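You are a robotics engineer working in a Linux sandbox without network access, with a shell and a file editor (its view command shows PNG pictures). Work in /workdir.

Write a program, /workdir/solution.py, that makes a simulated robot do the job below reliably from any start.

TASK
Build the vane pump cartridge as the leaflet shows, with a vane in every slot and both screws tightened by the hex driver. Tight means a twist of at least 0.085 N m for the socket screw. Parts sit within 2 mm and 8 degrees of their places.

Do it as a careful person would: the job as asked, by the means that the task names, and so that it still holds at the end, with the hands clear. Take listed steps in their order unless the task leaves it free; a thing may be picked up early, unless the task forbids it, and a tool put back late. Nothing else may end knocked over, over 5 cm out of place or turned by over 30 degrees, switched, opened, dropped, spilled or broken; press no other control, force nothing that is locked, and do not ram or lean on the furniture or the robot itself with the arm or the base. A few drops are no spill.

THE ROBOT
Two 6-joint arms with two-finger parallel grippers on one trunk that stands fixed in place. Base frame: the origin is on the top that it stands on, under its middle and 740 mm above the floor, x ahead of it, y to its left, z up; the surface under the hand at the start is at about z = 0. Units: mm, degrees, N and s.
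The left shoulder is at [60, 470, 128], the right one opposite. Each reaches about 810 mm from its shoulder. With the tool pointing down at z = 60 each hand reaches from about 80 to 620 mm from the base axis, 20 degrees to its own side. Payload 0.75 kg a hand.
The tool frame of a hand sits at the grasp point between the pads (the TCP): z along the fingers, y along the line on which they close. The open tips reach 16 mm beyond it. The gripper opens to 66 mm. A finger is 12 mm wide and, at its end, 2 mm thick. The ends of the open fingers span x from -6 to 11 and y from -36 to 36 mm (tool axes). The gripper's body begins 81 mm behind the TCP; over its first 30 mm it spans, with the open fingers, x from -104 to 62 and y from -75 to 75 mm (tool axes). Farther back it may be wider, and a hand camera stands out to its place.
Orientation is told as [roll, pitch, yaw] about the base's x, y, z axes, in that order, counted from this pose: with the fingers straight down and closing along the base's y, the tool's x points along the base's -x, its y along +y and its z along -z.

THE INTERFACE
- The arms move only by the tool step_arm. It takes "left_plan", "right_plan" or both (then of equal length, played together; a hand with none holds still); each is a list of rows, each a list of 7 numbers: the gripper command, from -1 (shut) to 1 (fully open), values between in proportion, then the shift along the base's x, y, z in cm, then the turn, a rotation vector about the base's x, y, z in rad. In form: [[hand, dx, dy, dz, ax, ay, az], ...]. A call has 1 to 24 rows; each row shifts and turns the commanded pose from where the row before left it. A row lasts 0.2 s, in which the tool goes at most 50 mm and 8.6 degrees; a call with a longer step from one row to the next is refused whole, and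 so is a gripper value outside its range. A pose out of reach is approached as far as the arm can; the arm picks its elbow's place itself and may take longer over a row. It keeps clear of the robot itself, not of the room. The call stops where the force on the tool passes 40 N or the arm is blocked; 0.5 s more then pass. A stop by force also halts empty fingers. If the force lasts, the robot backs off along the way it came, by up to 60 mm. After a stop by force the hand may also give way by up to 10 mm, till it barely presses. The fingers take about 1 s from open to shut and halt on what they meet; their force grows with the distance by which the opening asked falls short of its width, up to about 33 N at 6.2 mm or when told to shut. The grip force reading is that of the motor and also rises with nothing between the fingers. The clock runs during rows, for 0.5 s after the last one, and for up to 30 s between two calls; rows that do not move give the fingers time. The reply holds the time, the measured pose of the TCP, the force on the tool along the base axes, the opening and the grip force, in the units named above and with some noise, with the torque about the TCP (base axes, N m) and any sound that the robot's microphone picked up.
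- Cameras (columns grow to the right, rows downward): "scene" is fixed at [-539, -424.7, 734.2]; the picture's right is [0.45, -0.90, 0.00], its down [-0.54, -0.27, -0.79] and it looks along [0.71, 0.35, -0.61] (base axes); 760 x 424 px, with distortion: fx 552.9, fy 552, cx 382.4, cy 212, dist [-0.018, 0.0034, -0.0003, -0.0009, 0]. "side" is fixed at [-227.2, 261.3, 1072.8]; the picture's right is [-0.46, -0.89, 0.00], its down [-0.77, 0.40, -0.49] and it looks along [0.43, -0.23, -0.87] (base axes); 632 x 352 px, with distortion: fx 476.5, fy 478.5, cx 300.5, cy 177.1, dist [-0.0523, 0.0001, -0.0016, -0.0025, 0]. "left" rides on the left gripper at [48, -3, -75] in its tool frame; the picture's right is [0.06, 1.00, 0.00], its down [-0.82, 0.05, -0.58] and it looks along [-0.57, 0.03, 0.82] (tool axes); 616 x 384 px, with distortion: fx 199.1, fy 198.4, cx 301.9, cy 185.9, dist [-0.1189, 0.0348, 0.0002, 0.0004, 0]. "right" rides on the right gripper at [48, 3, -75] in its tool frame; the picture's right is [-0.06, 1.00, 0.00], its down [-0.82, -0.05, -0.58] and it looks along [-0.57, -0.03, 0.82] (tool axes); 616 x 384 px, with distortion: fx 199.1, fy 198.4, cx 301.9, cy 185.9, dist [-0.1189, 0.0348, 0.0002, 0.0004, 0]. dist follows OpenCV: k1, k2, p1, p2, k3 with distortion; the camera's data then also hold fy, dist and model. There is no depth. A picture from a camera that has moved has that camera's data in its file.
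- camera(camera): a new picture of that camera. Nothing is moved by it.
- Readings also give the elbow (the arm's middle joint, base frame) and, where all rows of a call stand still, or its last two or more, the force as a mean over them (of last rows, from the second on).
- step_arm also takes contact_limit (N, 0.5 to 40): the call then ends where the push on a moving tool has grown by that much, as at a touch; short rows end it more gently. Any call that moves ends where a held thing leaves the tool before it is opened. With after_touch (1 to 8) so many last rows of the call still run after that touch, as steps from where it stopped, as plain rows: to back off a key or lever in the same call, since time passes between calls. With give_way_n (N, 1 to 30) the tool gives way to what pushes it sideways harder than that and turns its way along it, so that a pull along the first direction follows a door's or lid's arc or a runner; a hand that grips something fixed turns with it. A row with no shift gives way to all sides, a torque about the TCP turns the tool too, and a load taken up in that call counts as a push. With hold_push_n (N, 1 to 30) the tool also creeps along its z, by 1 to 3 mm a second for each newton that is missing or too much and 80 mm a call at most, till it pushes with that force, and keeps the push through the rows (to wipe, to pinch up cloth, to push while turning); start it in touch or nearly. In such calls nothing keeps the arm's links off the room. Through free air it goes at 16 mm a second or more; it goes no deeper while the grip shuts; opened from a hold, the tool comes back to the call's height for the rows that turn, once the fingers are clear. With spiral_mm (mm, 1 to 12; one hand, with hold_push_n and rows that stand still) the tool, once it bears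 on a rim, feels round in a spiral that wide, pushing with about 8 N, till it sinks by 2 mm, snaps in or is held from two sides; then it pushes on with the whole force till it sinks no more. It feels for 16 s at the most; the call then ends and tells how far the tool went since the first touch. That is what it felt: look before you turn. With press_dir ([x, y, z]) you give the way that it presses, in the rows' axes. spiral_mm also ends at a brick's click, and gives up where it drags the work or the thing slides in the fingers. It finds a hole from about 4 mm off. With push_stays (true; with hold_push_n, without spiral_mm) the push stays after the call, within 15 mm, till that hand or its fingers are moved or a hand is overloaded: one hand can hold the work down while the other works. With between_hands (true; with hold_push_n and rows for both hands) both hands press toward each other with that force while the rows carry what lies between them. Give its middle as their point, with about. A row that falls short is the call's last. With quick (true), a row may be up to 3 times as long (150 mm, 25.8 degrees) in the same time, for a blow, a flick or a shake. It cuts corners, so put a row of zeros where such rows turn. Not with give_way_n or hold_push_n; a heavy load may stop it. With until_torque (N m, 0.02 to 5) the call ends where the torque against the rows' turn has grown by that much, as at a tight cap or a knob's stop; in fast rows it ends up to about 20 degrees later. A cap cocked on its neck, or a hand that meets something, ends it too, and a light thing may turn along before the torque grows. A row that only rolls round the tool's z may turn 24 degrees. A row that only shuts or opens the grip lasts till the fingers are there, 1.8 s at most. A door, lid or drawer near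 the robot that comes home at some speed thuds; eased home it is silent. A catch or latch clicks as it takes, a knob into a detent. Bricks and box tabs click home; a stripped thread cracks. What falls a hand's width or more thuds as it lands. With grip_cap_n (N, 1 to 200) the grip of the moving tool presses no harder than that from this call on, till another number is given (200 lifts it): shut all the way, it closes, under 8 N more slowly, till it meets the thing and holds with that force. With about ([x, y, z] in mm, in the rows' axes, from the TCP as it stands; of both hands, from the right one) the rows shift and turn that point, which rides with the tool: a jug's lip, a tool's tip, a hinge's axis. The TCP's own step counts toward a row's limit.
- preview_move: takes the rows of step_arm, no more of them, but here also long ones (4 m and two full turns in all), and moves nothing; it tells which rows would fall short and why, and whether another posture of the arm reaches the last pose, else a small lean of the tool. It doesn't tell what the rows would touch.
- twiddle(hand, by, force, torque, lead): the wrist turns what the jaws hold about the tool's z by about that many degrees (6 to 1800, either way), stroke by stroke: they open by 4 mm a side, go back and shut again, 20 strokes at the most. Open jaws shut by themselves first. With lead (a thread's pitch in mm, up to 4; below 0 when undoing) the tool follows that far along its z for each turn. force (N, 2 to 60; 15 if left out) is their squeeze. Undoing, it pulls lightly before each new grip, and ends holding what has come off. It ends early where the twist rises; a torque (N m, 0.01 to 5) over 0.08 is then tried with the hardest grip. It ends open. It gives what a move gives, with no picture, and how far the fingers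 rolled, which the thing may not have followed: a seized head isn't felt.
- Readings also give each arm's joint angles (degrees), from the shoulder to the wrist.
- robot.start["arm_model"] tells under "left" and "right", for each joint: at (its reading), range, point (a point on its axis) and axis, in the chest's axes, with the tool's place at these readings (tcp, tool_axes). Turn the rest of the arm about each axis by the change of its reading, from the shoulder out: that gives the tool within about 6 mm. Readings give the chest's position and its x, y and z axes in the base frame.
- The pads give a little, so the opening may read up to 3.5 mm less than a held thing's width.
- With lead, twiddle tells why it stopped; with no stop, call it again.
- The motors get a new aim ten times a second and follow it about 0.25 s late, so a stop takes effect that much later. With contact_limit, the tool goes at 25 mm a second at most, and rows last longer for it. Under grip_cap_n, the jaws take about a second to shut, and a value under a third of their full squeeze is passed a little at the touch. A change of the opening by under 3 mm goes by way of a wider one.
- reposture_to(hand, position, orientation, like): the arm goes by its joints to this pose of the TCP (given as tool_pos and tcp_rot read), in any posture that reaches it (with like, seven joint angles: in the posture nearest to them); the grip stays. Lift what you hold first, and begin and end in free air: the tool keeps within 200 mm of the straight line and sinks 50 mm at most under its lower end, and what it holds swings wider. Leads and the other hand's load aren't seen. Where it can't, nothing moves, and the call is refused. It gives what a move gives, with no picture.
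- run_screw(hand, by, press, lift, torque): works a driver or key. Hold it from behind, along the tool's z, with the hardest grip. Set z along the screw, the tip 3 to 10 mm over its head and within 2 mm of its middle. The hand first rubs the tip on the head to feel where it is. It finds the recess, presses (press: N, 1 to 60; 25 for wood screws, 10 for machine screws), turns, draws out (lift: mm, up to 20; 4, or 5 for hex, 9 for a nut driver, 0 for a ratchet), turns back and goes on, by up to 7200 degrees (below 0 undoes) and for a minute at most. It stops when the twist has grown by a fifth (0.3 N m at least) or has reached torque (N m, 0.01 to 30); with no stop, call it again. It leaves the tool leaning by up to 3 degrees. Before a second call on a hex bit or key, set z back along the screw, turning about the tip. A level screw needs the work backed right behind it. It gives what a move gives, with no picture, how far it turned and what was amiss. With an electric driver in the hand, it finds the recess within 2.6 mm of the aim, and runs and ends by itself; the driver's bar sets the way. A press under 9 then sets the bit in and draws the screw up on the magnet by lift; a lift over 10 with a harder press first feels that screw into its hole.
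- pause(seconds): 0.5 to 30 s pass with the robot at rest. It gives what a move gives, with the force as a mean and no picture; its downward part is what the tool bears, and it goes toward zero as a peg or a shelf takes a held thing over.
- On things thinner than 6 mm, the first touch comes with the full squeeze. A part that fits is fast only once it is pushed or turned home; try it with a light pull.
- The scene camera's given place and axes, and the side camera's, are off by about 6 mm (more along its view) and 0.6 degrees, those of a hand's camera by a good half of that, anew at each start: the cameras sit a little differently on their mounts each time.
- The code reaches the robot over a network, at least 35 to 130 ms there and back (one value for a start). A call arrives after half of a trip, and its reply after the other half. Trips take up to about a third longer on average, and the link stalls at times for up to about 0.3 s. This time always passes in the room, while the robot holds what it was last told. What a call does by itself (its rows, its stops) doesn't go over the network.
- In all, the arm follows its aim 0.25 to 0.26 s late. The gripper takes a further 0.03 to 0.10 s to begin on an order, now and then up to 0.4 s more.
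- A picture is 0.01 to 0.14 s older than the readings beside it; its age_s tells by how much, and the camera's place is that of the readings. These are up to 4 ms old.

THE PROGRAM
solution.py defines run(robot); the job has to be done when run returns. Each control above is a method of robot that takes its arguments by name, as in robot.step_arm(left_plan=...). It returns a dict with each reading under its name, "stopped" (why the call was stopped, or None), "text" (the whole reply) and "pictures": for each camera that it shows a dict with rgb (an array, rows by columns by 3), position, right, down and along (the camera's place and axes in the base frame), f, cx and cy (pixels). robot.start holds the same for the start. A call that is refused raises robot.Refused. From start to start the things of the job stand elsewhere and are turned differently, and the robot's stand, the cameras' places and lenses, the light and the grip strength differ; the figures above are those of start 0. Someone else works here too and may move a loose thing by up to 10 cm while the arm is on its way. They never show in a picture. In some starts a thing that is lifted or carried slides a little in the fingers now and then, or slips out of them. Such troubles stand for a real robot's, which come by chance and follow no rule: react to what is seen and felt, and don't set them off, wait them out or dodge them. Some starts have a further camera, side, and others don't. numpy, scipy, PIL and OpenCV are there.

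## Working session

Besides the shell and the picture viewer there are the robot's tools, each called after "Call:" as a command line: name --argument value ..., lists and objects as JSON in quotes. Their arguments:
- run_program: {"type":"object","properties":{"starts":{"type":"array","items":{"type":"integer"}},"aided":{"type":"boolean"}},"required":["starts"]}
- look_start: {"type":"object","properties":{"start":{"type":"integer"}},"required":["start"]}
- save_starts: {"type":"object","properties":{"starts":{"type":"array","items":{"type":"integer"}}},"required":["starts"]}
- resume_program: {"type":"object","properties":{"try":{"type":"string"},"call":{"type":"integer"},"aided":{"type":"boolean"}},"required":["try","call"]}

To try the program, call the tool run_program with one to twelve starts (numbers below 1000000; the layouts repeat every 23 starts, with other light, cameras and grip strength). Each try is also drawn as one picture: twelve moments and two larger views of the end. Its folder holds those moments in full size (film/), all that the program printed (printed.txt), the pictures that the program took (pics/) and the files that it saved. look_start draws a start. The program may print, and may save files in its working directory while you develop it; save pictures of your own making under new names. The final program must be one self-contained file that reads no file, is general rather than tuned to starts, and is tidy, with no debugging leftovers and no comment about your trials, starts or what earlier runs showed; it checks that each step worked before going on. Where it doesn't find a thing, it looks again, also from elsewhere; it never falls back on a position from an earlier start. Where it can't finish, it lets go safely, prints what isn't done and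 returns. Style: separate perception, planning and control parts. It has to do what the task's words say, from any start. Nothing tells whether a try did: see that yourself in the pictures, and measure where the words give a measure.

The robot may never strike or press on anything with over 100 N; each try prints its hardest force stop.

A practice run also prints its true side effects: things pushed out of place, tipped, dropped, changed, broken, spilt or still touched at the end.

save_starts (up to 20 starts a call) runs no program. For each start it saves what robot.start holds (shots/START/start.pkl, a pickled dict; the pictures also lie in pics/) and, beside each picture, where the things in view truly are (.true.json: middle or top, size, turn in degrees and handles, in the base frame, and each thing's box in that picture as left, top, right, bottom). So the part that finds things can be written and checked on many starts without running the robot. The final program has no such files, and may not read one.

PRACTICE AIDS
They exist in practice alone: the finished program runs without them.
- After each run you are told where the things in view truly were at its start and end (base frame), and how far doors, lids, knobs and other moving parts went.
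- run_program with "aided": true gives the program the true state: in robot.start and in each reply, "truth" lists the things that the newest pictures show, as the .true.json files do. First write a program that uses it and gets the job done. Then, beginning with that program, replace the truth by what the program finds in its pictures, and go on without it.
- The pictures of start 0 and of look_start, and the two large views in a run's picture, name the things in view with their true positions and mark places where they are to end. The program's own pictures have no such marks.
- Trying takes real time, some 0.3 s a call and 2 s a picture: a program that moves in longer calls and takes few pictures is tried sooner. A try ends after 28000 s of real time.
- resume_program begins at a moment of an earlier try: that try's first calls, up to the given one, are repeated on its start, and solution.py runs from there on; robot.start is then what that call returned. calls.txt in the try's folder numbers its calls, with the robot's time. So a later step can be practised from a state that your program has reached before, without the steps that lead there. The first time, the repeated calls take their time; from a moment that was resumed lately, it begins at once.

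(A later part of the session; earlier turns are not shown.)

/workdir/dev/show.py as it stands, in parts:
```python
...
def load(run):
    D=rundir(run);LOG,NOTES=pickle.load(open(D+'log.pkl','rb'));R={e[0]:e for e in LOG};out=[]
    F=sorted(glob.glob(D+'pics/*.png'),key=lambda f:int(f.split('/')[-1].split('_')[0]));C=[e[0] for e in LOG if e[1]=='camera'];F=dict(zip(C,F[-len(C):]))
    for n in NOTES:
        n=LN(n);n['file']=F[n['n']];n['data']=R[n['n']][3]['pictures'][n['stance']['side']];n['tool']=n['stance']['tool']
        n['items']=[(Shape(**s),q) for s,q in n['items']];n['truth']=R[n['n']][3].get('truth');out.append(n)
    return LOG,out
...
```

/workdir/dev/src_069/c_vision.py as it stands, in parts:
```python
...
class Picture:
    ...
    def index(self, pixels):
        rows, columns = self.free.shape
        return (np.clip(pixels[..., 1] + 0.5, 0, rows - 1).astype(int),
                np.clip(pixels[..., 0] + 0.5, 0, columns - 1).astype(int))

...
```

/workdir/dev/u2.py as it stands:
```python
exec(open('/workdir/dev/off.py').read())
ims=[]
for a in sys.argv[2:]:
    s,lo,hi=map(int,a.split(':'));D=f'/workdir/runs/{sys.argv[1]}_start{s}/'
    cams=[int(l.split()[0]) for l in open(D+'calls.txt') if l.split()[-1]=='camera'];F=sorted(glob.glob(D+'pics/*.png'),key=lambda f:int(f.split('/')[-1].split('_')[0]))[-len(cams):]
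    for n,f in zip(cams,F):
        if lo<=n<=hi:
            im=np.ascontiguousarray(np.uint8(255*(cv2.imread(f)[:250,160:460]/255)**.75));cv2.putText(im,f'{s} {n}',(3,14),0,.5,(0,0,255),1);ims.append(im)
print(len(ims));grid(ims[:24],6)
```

View /workdir/v/sheet071.png

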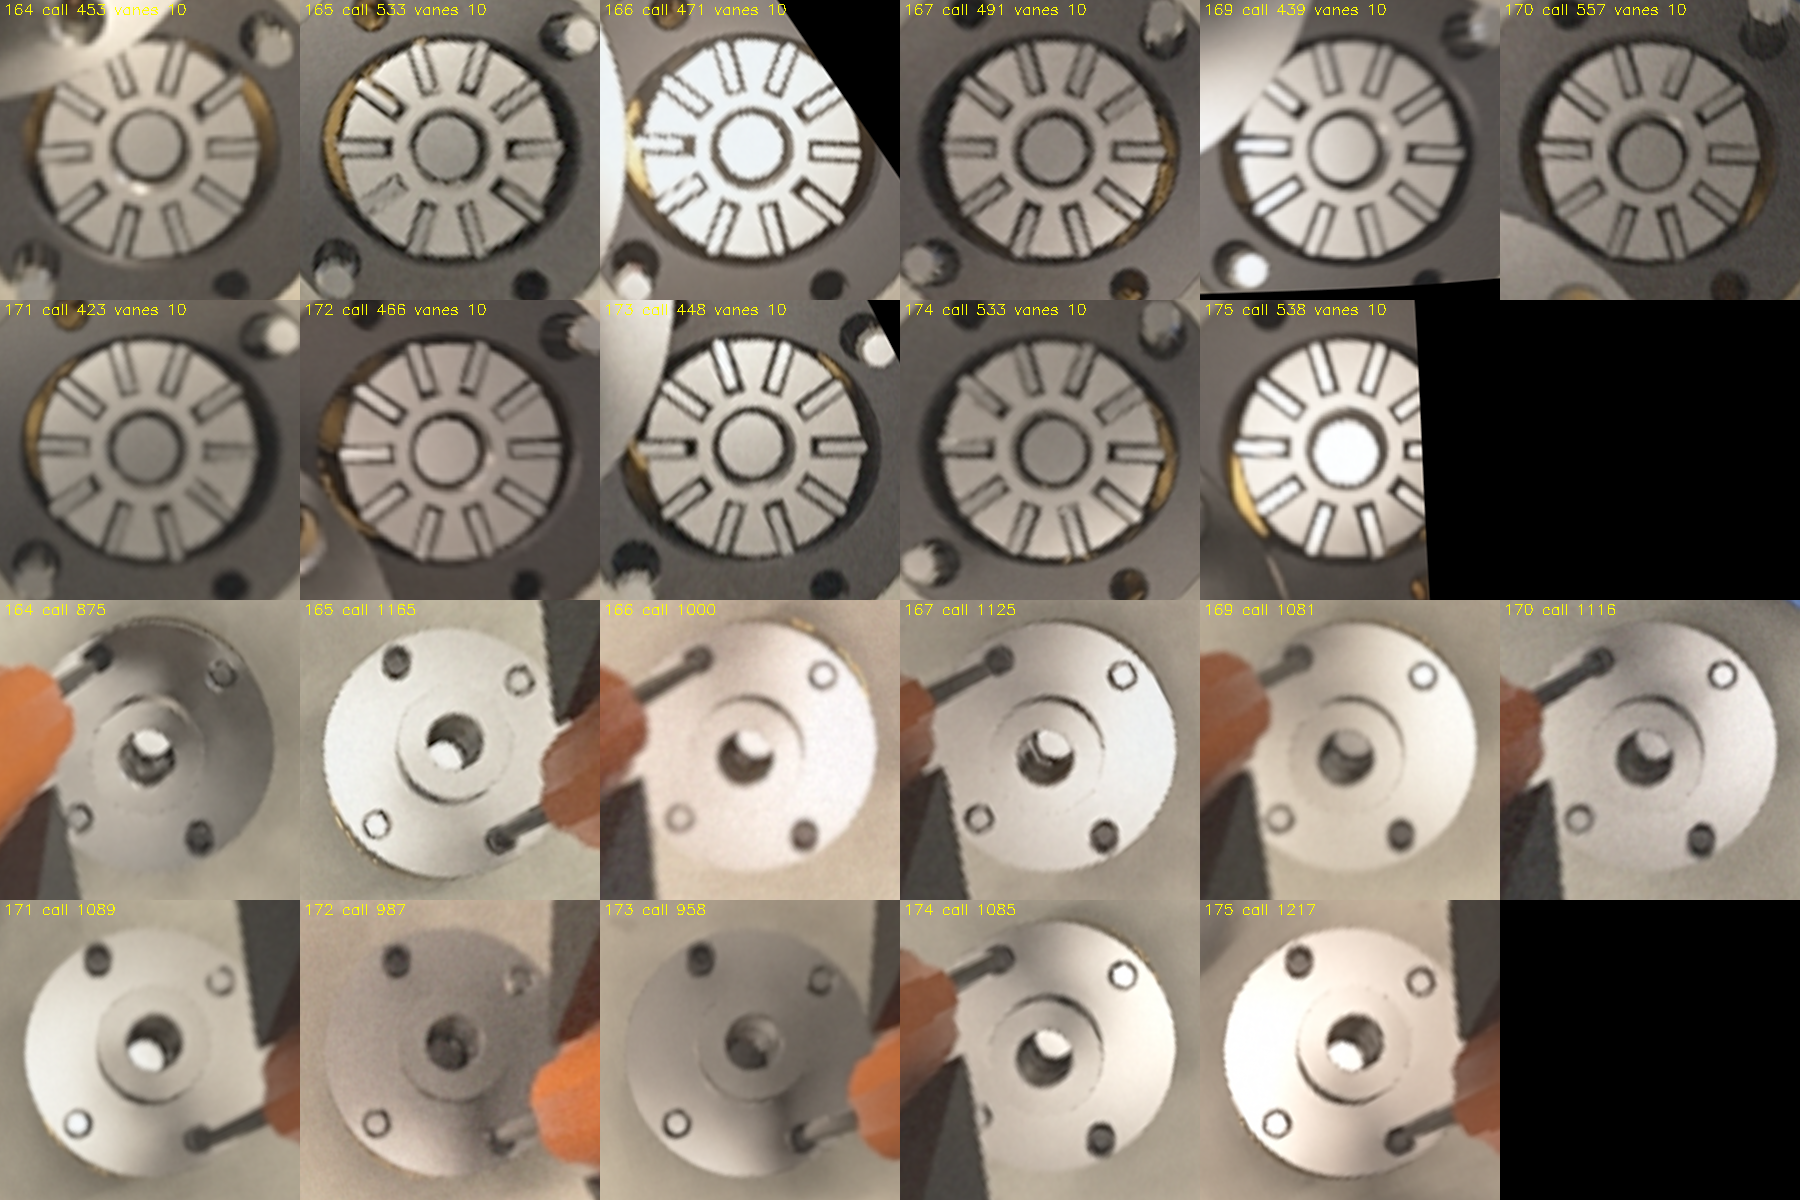

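View /workdir/v/drivers071.png

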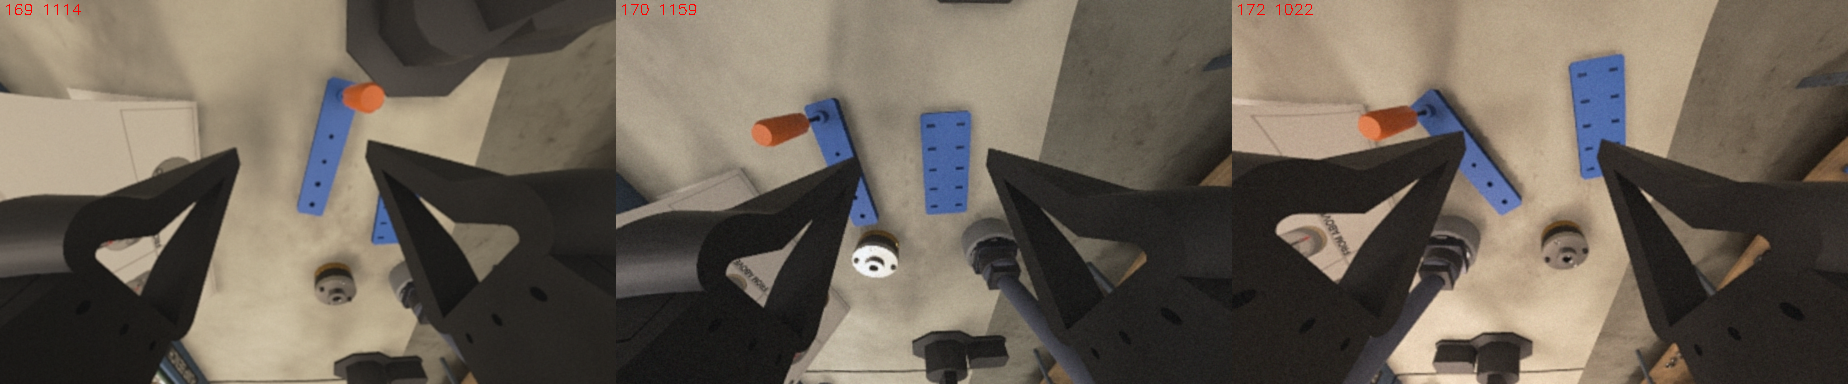

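```bash
cd /workdir && cat > dev/u5.py <<'E'
import glob,json,cv2,numpy as np
ims=[]
def add(s,n,f):
    im=cv2.resize(np.uint8(255*(cv2.imread(f)[:300,128:488]/255)**.75),(300,250));cv2.putText(im,f'{s} {n}',(3,14),0,.5,(0,0,255),1);ims.append(im)
def pics(run,s):
    D=f'/workdir/runs/{run}_start{s}/'
    cams=[int(l.split()[0]) for l in open(D+'calls.txt') if l.split()[-1]=='camera'];F=sorted(glob.glob(D+'pics/*.png'),key=lambda f:int(f.split('/')[-1].split('_')[0]))[-len(cams):]
    return list(zip(cams,F))
for s,c in ((165,548),(169,422)):
    P=pics('071',s);i=[n for n,_ in P].index(c)
    for n,f in P[i-3:i+3]: add(s,n,f)
for run,S in (('069',[155,157,162,163]),('071',[167,169,171,173,175])):
  for s in S:
    P=pics(run,s)[-60:];held=[]
    for n,f in P:
        h=cv2.cvtColor(cv2.imread(f)[150:230,280:325],cv2.COLOR_BGR2HSV);held.append(((h[...,0]<16)&(h[...,1]>120)).mean()>.7)
    k=np.flatnonzero(held)
    for i in range(k[0],k[-1]):
        if not held[i]: add(s,*P[i])
ims+=[0*ims[0]]*(-len(ims)%6)
cv2.imwrite('/workdir/v/mishaps071.png',np.vstack([np.hstack(ims[i:i+6]) for i in range(0,len(ims),6)]))
E
python3 dev/u5.py
```

```text
(no output)
```

View /workdir/v/mishaps071.png

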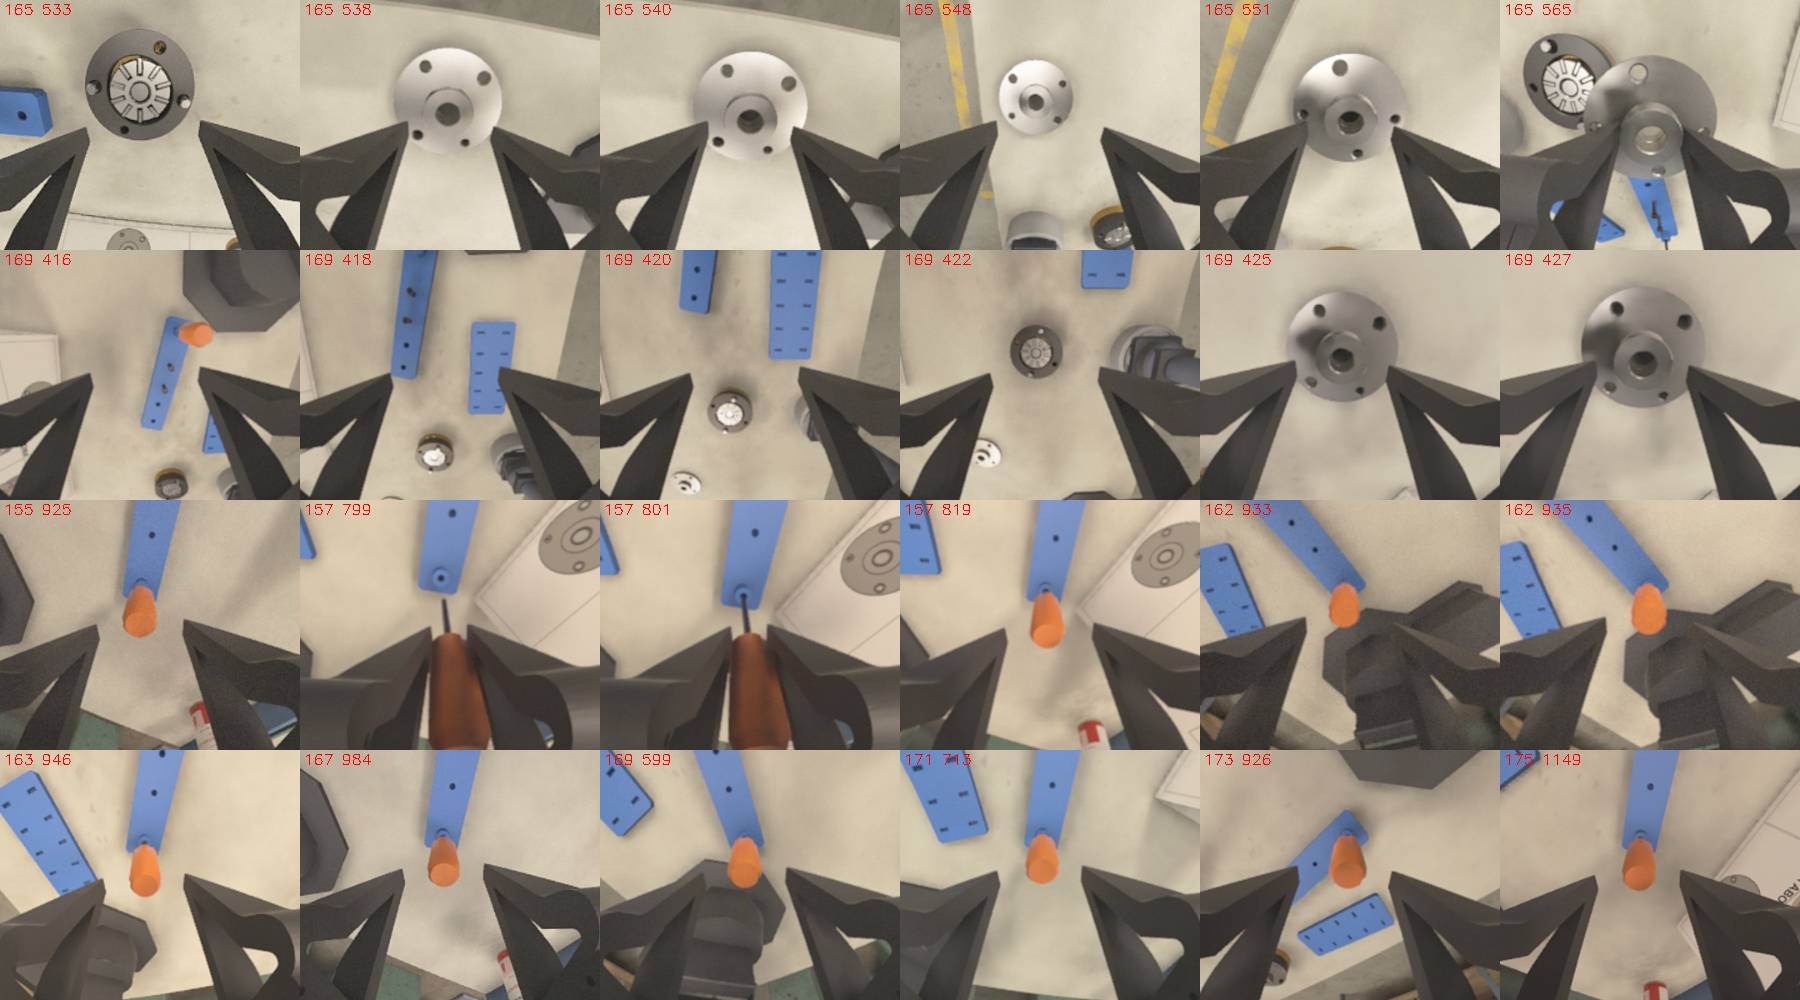

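```bash
cd /workdir && python3 dev/u2.py 071 169:385:414; sed -n '388,408p' runs/071_start169/calls.txt; echo; sed -n '538,551p' runs/071_start165/calls.txt; python3 - <<'E'
import glob,json,numpy as np
D='/workdir/runs/071_start169/'
cams=[int(l.split()[0]) for l in open(D+'calls.txt') if l.split()[-1]=='camera'];F=sorted(glob.glob(D+'pics/*.png'),key=lambda f:int(f.split('/')[-1].split('_')[0]))[-len(cams):]
for n,f in zip(cams,F):
    if 385<=n<=430: print(n,np.round(json.load(open(f[:-3]+'json'))['position']))
E
cmp solution.py dev/final_069.py && echo final-in-place
```

```text
9
388 603.6 s step_arm
389 605.2 s step_arm
390 605.2 s camera
391 610.0 s step_arm
392 611.6 s step_arm
393 613.2 s step_arm
394 613.2 s camera
395 615.7 s step_arm
396 617.2 s step_arm
397 619.0 s step_arm
398 619.1 s camera
399 625.1 s step_arm
400 628.2 s step_arm
401 629.2 s step_arm
402 629.3 s camera
403 632.9 s step_arm
404 632.9 s camera
405 637.9 s step_arm
406 641.7 s step_arm
407 641.7 s camera
408 644.0 s step_arm

538 841.3 s camera
539 843.1 s step_arm
540 843.2 s camera
541 845.0 s step_arm
542 846.6 s step_arm
543 847.6 s step_arm
544 849.0 s step_arm
545 851.1 s step_arm
546 854.7 s step_arm
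547 856.7 s step_arm
548 856.8 s camera
549 871.3 s step_arm
550 872.9 s step_arm
551 873.0 s camera
390 [143.  -3. 165.]
394 [440.  -3. 139.]
398 [437. -32. 156.]
402 [ 212. -133.  295.]
404 [ 281. -302.  296.]
407 [223. 379. 300.]
409 [133. 268. 300.]
411 [133. 158. 299.]
413 [154.  49. 300.]
416 [ 221. -382.  296.]
418 [ 132. -271.  296.]
420 [ 131. -160.  296.]
422 [152. -53. 296.]
425 [317. 261. 134.]
427 [315. 261. 121.]
final-in-place
```

View /workdir/v/a.png

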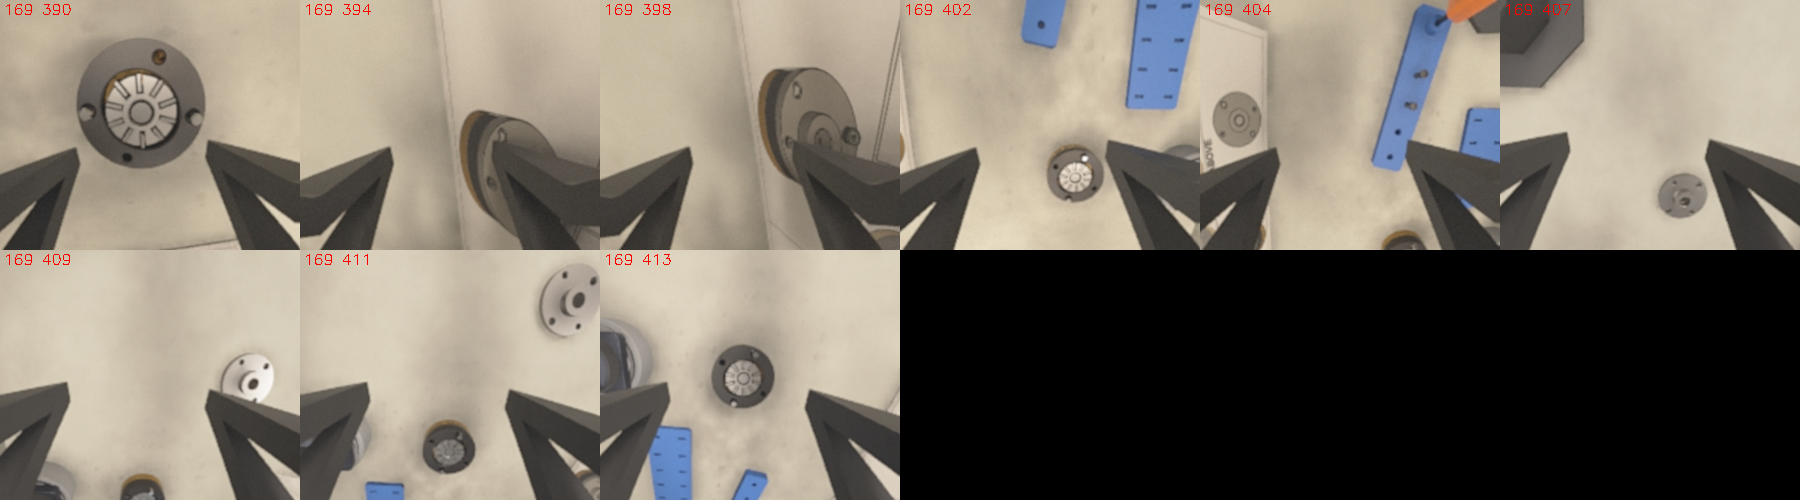

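```bash
cd /workdir && cmp solution.py dev/final_069.py && echo final-in-place; cat src/d_search.py; cat src/d_x_bench.py
```

```text
final-in-place
# ============================================================================
# PERCEPTION: FINDING THINGS ANYWHERE ON THE BENCH
# ============================================================================

BENCH_X, BENCH_Y = (-180.0, 420.0), (-480.0, 480.0)
BLUE, STEEL, BRASS, ORANGE = (-9, -0.45), (-0.4, 0.12), (0.1, 9), (0.45, 9)  # ranges of tint


def patch_ring(radius, z):
    return arc(radius, z)[::4, :3]


def patch_rows(length, y, z):
    return np.array(list(itertools.product(np.linspace(8 - length / 2, length / 2 - 8, 7), (-y, y), [z])))


@dataclass
class Looks:
    """How a thing looks: its edges, its radius, the turn after which it looks the same
    again, and patches (points, range of tint)."""
    shape: Shape
    size: float
    period: float
    patches: list

    def tint_share(self, picture, pose, shifts=(0, 0, 0)):
        """The share of the patches' visible points that have their tint, for each shift."""
        right = shown = 0
        for points, (low, high) in self.patches:
            where = picture.index(picture.project(carried(pose, points) + np.reshape(shifts, (-1, 1, 3))))
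            tint, free = picture.tint[where], picture.free[where]
            right, shown = right + (free * (tint > low) * (tint < high)).sum(1), shown + free.sum(1)
        return right / (shown + 1)

    def guesses(self, picture, pose, shifts):
        """The best (score, shifted pose), in a list that is empty if the tints are wrong everywhere."""
        tints = self.tint_share(picture, pose, shifts)
        shifts, tints = shifts[tints > 0.4], tints[tints > 0.4]
        if not len(shifts):
            return []
        scores = picture.match(self.shape, pose, shifts, slack=4, most=70) * (1 + tints)
        return [(scores.max(), frame(shifts[scores.argmax()]) @ pose)]

    def merit(self, picture, fit):
        return fit.hits / (fit.shown + 40) * (0.5 + 0.5 * self.tint_share(picture, fit.pose)[0])


def distinct(guesses, count, spacing):
    """The best of the (score, pose) guesses that lie apart."""
    chosen = []
    for score, pose in sorted(guesses, key=lambda guess: -guess[0]):
        if len(chosen) < count and all(offset(pose, other) > spacing for _, other in chosen):
            chosen.append((score, pose))
    return chosen


def rough_poses(picture, looks, taken):
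    """The most promising poses of a standing thing in a picture, away from the taken spots."""
    tile = 60.0
    shifts = np.array(list(itertools.product(*[symmetric_range(tile / 2, 4)] * 2, [0])))
    turns = np.arange(0, looks.period, 6 if looks.size > DISC_RADIUS else looks.period / 3)
    guesses = []
    for x, y in itertools.product(np.arange(*BENCH_X, tile) + tile / 2, np.arange(*BENCH_Y, tile) + tile / 2):
        if norm(picture.camera[:2, 3] - (x, y)) > max(1.15 * picture.camera[2, 3], 220):
            continue
        near = shifts[picture.shows(shifts + (x, y, 10))]
        for spot in taken:
            near = near[norm(near[:, :2] + (x, y) - spot, axis=1) > DISC_RADIUS]
        for turn in turns if len(near) else ():
            guesses += looks.guesses(picture, upright(x, y, 0, turn), near)
    return distinct(guesses, 2, 30)


def rightly_turned(picture, looks, fit, covariance):
    """A disc's rim fits at any turn; this is the fit at the turn where its holes agree too."""
    start = best_turn(picture, looks.shape, fit.pose, looks.period / 2).pose
    return refine(picture, looks.shape, start, covariance, start, (3, 2, 1.5, 1.5))


def buried(points, discs):
    """Tells for each point whether it lies deep inside one of the discs, given by the middles of their tops."""
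    way = np.reshape(points, (-1, 1, 3)) - np.reshape(discs, (-1, 3))
    return ((norm(way[..., :2], axis=2) < 25) & (way[..., 2] < -7)).any(1)


def best_of(looks, rough, spread, discs=()):
    """The best fit that one of the rough (picture, pose) leads to, as (merit, picture, fit)."""
    covariance = np.diag([*spread, 3 if looks.size > DISC_RADIUS else looks.period / 6]) ** 2
    found = [(0.0, None, None)]
    for picture, pose in rough:
        fits = [locate(picture, looks.shape, turned(pose, turn), covariance, looks.size)
                for turn in np.arange(0, looks.period, 180)]
        if looks.size <= DISC_RADIUS:
            fits.append(rightly_turned(picture, looks, fits[0], covariance))
        found += [(looks.merit(picture, fit), picture, fit) for fit in fits if not buried(fit.pose[:3, 3], discs)]
    return max(found, key=lambda candidate: candidate[0])


def find_standing(pictures, looks, taken):
    rough = sorted(((score, picture, pose) for picture in pictures
                    for score, pose in rough_poses(picture, looks, taken)), key=lambda guess: -guess[0])
    return best_of(looks, [guess[1:] for guess in rough[:6]], (3, 3, 6, 2.5, 2.5))


def find_fallen(picture, looks, spot, discs):
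    """Seeks a disc round a spot, where it may lie on other discs or lean against things."""
    shifts = np.array(list(itertools.product(*[symmetric_range(110, 4)] * 2, range(0, 49, 12))))
    shifts = shifts[~buried(shifts + (*spot, 0), discs)]
    tilts = [(0, 0)] + [polar(lean, way) for lean in (15, 30) for way in range(0, 360, 900 // lean)]
    guesses = [guess for tilt in tilts for turn in np.arange(3) * looks.period / 3
               for guess in looks.guesses(picture, frame((*spot, 0), (*tilt, 0)) @ upright(yaw=turn), shifts)]
    return best_of(looks, [(picture, pose) for _, pose in distinct(guesses, 14, 8)], (3, 3, 10, 10, 10), discs)


# ============================================================================
# PERCEPTION: THE STATE OF THE BENCH
# ============================================================================

THINGS = ("screw block", "vane block", "port plate", "cam ring", "rotor", "top plate")
STOCKED_IN = {"pin": "screw block", "screw": "screw block", "hex driver": "screw block", "vane": "vane block"}
FAIR_MERIT = 0.45
PUSHED = np.diag([8.0, 8.0, 0, 0, 0, 8.0]) ** 2  # the covariance of a thing that has had a push
UNSEATED = (2.5, 0.8, 0.8)  # a thing that is this much higher or more tilted than it can be does not lie flat
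HANDLE_PATCH = [(0, 0, z) for z in range(76, 122, 15)]
TELLTALES = {"pin": Shape(2 * SHAPES["pin"].edges, posts=SHAPES["pin"].posts),
             "screw": Shape(2 * SHAPES["screw"].edges).at(upright(z=-1)), "rotor": ROTOR_BORE + ROTOR_SLOTS,
             "cam ring": RING_FACE, "top plate": TOP_FACE}


def shows_at(picture, kind, pose):
    """Tells whether a part is seen at this pose. A slot with no vane in it is dark."""
    if kind == "vane":
        def tone(y):
            return np.median(picture.colours(carried(pose, [(x, y, VANE_HEIGHT) for x in range(-3, 4)]))[:, 2])
        return max(map(tone, (-0.5, 0, 0.5))) > 0.55 * min(map(tone, (-4, 4)))
    if kind == "hex driver":
        return np.median(picture.tint[picture.index(picture.project(carried(pose, HANDLE_PATCH)))]) > ORANGE[0]
    covariance = np.diag([0.8, 0.8, 1.0, 0.5, 0.5, 0.5]) ** 2
    fits = [refine(picture, TELLTALES[kind], pose, covariance, pose, (4, 3, 2, 1.5))]
    if kind == "screw":  # its head has play
        starts = [upright(*polar(0.9, angle)) @ pose for angle in range(0, 360, 60)]
        fits += [refine(picture, TELLTALES[kind], start, covariance, start, (2, 1.5, 1.5)) for start in starts]
    return max(fit.share for fit in fits) > 0.41


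class Bench:
    """Where things stand, what is left in the blocks and what is built on the port plate."""

    def __init__(self):
        self.belief = Belief()
        self.places = {}
        self.homes = {}  # where each thing was last found by a search
        self.stock = {"pin": list(PIN_SOCKETS), "screw": list(SCREW_SOCKETS),
                      "vane": list(VANE_SOCKETS), "hex driver": [DRIVER_SOCKET]}
        self.built = {name: [] for name in ("pin", "rotor", "cam ring", "vane", "top plate", "screw")}
        self.rotor = upright(z=PORT_HEIGHT)  # its pose on the port plate

    def looks(self, name):
        if name == "port plate":
            return self._cartridge_looks()
        if name in DISC_SIZES:
            patch = {"cam ring": (34, RING_HEIGHT), "rotor": (18, RING_HEIGHT), "top plate": (28, FLANGE_HEIGHT)}
            return Looks(SHAPES[name], DISC_SIZES[name], 36 if name == "rotor" else 180,
                         [(patch_ring(*patch[name]), STEEL)])
        shape = sum((SHAPES[kind].at(socket) for kind, block in STOCKED_IN.items() if block == name
                     for socket in self.stock[kind]), SHAPES[name])
        length, width, height = TRAY_SIZE if name == "vane block" else BLOCK_SIZE
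        patches = [(patch_rows(length, width / 2 - 7, height), BLUE)]
        if name == "screw block" and self.stock["hex driver"]:
            patches.append((carried(DRIVER_SOCKET, HANDLE_PATCH), ORANGE))
        return Looks(shape, length / 2, 180 if name == "vane block" else 360, patches)

    def _cartridge_looks(self):
        on_plate = upright(z=PORT_HEIGHT)
        if self.built["top plate"]:
            shape = (SHAPES["top plate"].at(upright(z=RING_TOP))
                     + Shape([arc(DISC_RADIUS, z, facing=1) for z in (0, PORT_HEIGHT)]))
            return Looks(shape, DISC_RADIUS, 180, [(patch_ring(28, STACK_TOP), STEEL)])
        shape, face, tint = SHAPES["port plate"], PORT_HEIGHT, BRASS
        if self.built["cam ring"]:
            shape, face, tint = (RING_FACE + disc_wall(RING_HEIGHT, 41.9)).at(on_plate), RING_TOP, STEEL
        for seat in self.built["pin"]:
            shape += Shape(SHAPES["pin"].edges, posts=[(0, 0, PIN_RADIUS, face - seat[2, 3], PIN_LENGTH - 1)]).at(seat)
        if self.built["rotor"]:
            shape += ROTOR_BORE.at(on_plate)
        return Looks(shape, DISC_RADIUS, 180, [(patch_ring(29, face), tint)])

    def pose(self, name):
        """Where a thing most likely truly is."""
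        pose = self.belief.expect(Sighting(None, self.places[name]))[0]
        return pose if self.has_fallen(name) else flattened(pose)

    def has_fallen(self, name):
        return name in self.places and self.places[name].fallen

    def expect(self, stance, name):
        return self.belief.expect(Sighting(stance, self.places[name]))

    def is_strange(self, stance, name):
        """Tells whether an arm is unsure of the bench's height in this stance."""
        return self.expect(stance, name)[1][2, 2] > 1.3 ** 2

    def learn(self, stance, name, fit):
        """Takes in a fit; a thing that turns up far from its place gets a new one."""
        blank, fallen = Place(flattened(fit.pose), np.zeros(2)), self.has_fallen(name)
        pose = blank.pose @ inv(self.belief.expect(Sighting(stance, blank))[0]) @ fit.pose
        if fallen or name not in self.places or apart(self.places[name].pose, flattened(pose), 12, 5):
            self.places[name] = Place(pose if fallen else flattened(pose), fallen=fallen)
        expected, covariance = self.expect(stance, name)
        surprise = step_between(expected, fit.pose)
        if (surprise ** 2 > 12 * np.diag(covariance))[[0, 1, 5]].any():
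            self.places[name].loosen(norm(surprise[:2]), abs(surprise[5]))
        self.belief.learn(Sighting(stance, self.places[name]), fit)

    def track(self, picture, name):
        """The fit of a thing near where it is expected, or None."""
        looks = self.looks(name)
        expected, covariance = self.expect(picture.stance, name)
        fit = locate(picture, looks.shape, expected, 2 * covariance, looks.size)
        if fit.share < FINE_SHARE:
            fit = better(fit, [locate(picture, looks.shape, expected, 4 * covariance + PUSHED, looks.size)])
        if looks.size == DISC_RADIUS and not picture.stance.load:
            fit = better(fit, [rightly_turned(picture, looks, fit, covariance)], margin=1.02)
        say('  look', name, fit.hits, fit.shown, step_between(expected, fit.pose), np.sqrt(np.diag(covariance)))  # dev
        note(picture, [(looks.shape, fit.pose)], name)  # dev
        excess = abs(step_between(expected, fit.pose)) - 3 * np.sqrt(np.diag(covariance))
        excused = self.has_fallen(name) or (self.is_strange(picture.stance, name) and fit.share > FINE_SHARE)
        if fit.share < FAIR_SHARE or fit.hits < 30 or ((excess[2:5] > UNSEATED).any() and not excused):
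            return None
        self.learn(picture.stance, name, fit)
        return fit

    def top_of(self, picture, name):
        """The middle of a disc's upper face, as it lies in this picture."""
        self.track(picture, name)
        face, _ = self.looks(name).patches[0]
        return carried(self.expect(picture.stance, name)[0], face.mean(0))

    def find(self, pictures, name):
        """Seeks a thing all over the pictures; tells whether it was found."""
        looks = self.looks(name)
        if self.has_fallen(name):
            discs = [self.top_of(pictures[0], other) for other in DISC_SIZES if other in self.places and other != name]
            merit, picture, fit = find_fallen(pictures[0], looks, self.pose(name)[:2, 3], discs)
        else:
            taken = [self.pose(other)[:2, 3] for other in self.places if other != name]
            merit, picture, fit = find_standing(pictures, looks, taken)
        say('  find', name, round(merit, 2), fit and (fit.hits, fit.shown, fit.pose[:3, 3], fit.pose[:2, 2], round(yaw_of(fit.pose))))  # dev
        if fit and self.has_fallen(name): note(picture, [(looks.shape, fit.pose)], 'fallen')  # dev
        if merit < FAIR_MERIT:
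            return False
        if name in self.places:
            turn = yaw_of(self.places[name].pose) - yaw_of(fit.pose)
            fit.pose = fit.pose @ upright(yaw=turn - wrapped(turn, looks.period))
        self.learn(picture.stance, name, fit)
        for other in pictures:
            if other is not picture and other.shows(fit.pose[:3, 3]) and norm((other.camera - fit.pose)[:2, 3]) < 260:
                self.track(other, name)
        if not self.has_fallen(name):
            self.homes[name] = self.pose(name)
        return True

    def track_rotor(self, picture, plate, trust):
        """Follows the rotor's turn and its play on the shaft."""
        centred = plate @ upright(z=PORT_HEIGHT, yaw=yaw_of(self.rotor))
        fit = best_turn(picture, TELLTALES["rotor"], centred, 18, play=0.8)
        if fit.share > GOOD_SHARE:
            change = step_between(self.rotor, inv(plate) @ fit.pose) * (1, 1, 0, 0, 0, 1)
            self.rotor = nudged(self.rotor, trust * change)
        say('  spin', round(yaw_of(self.rotor), 1), fit.hits, fit.shown, self.rotor[:2, 3])  # dev
```

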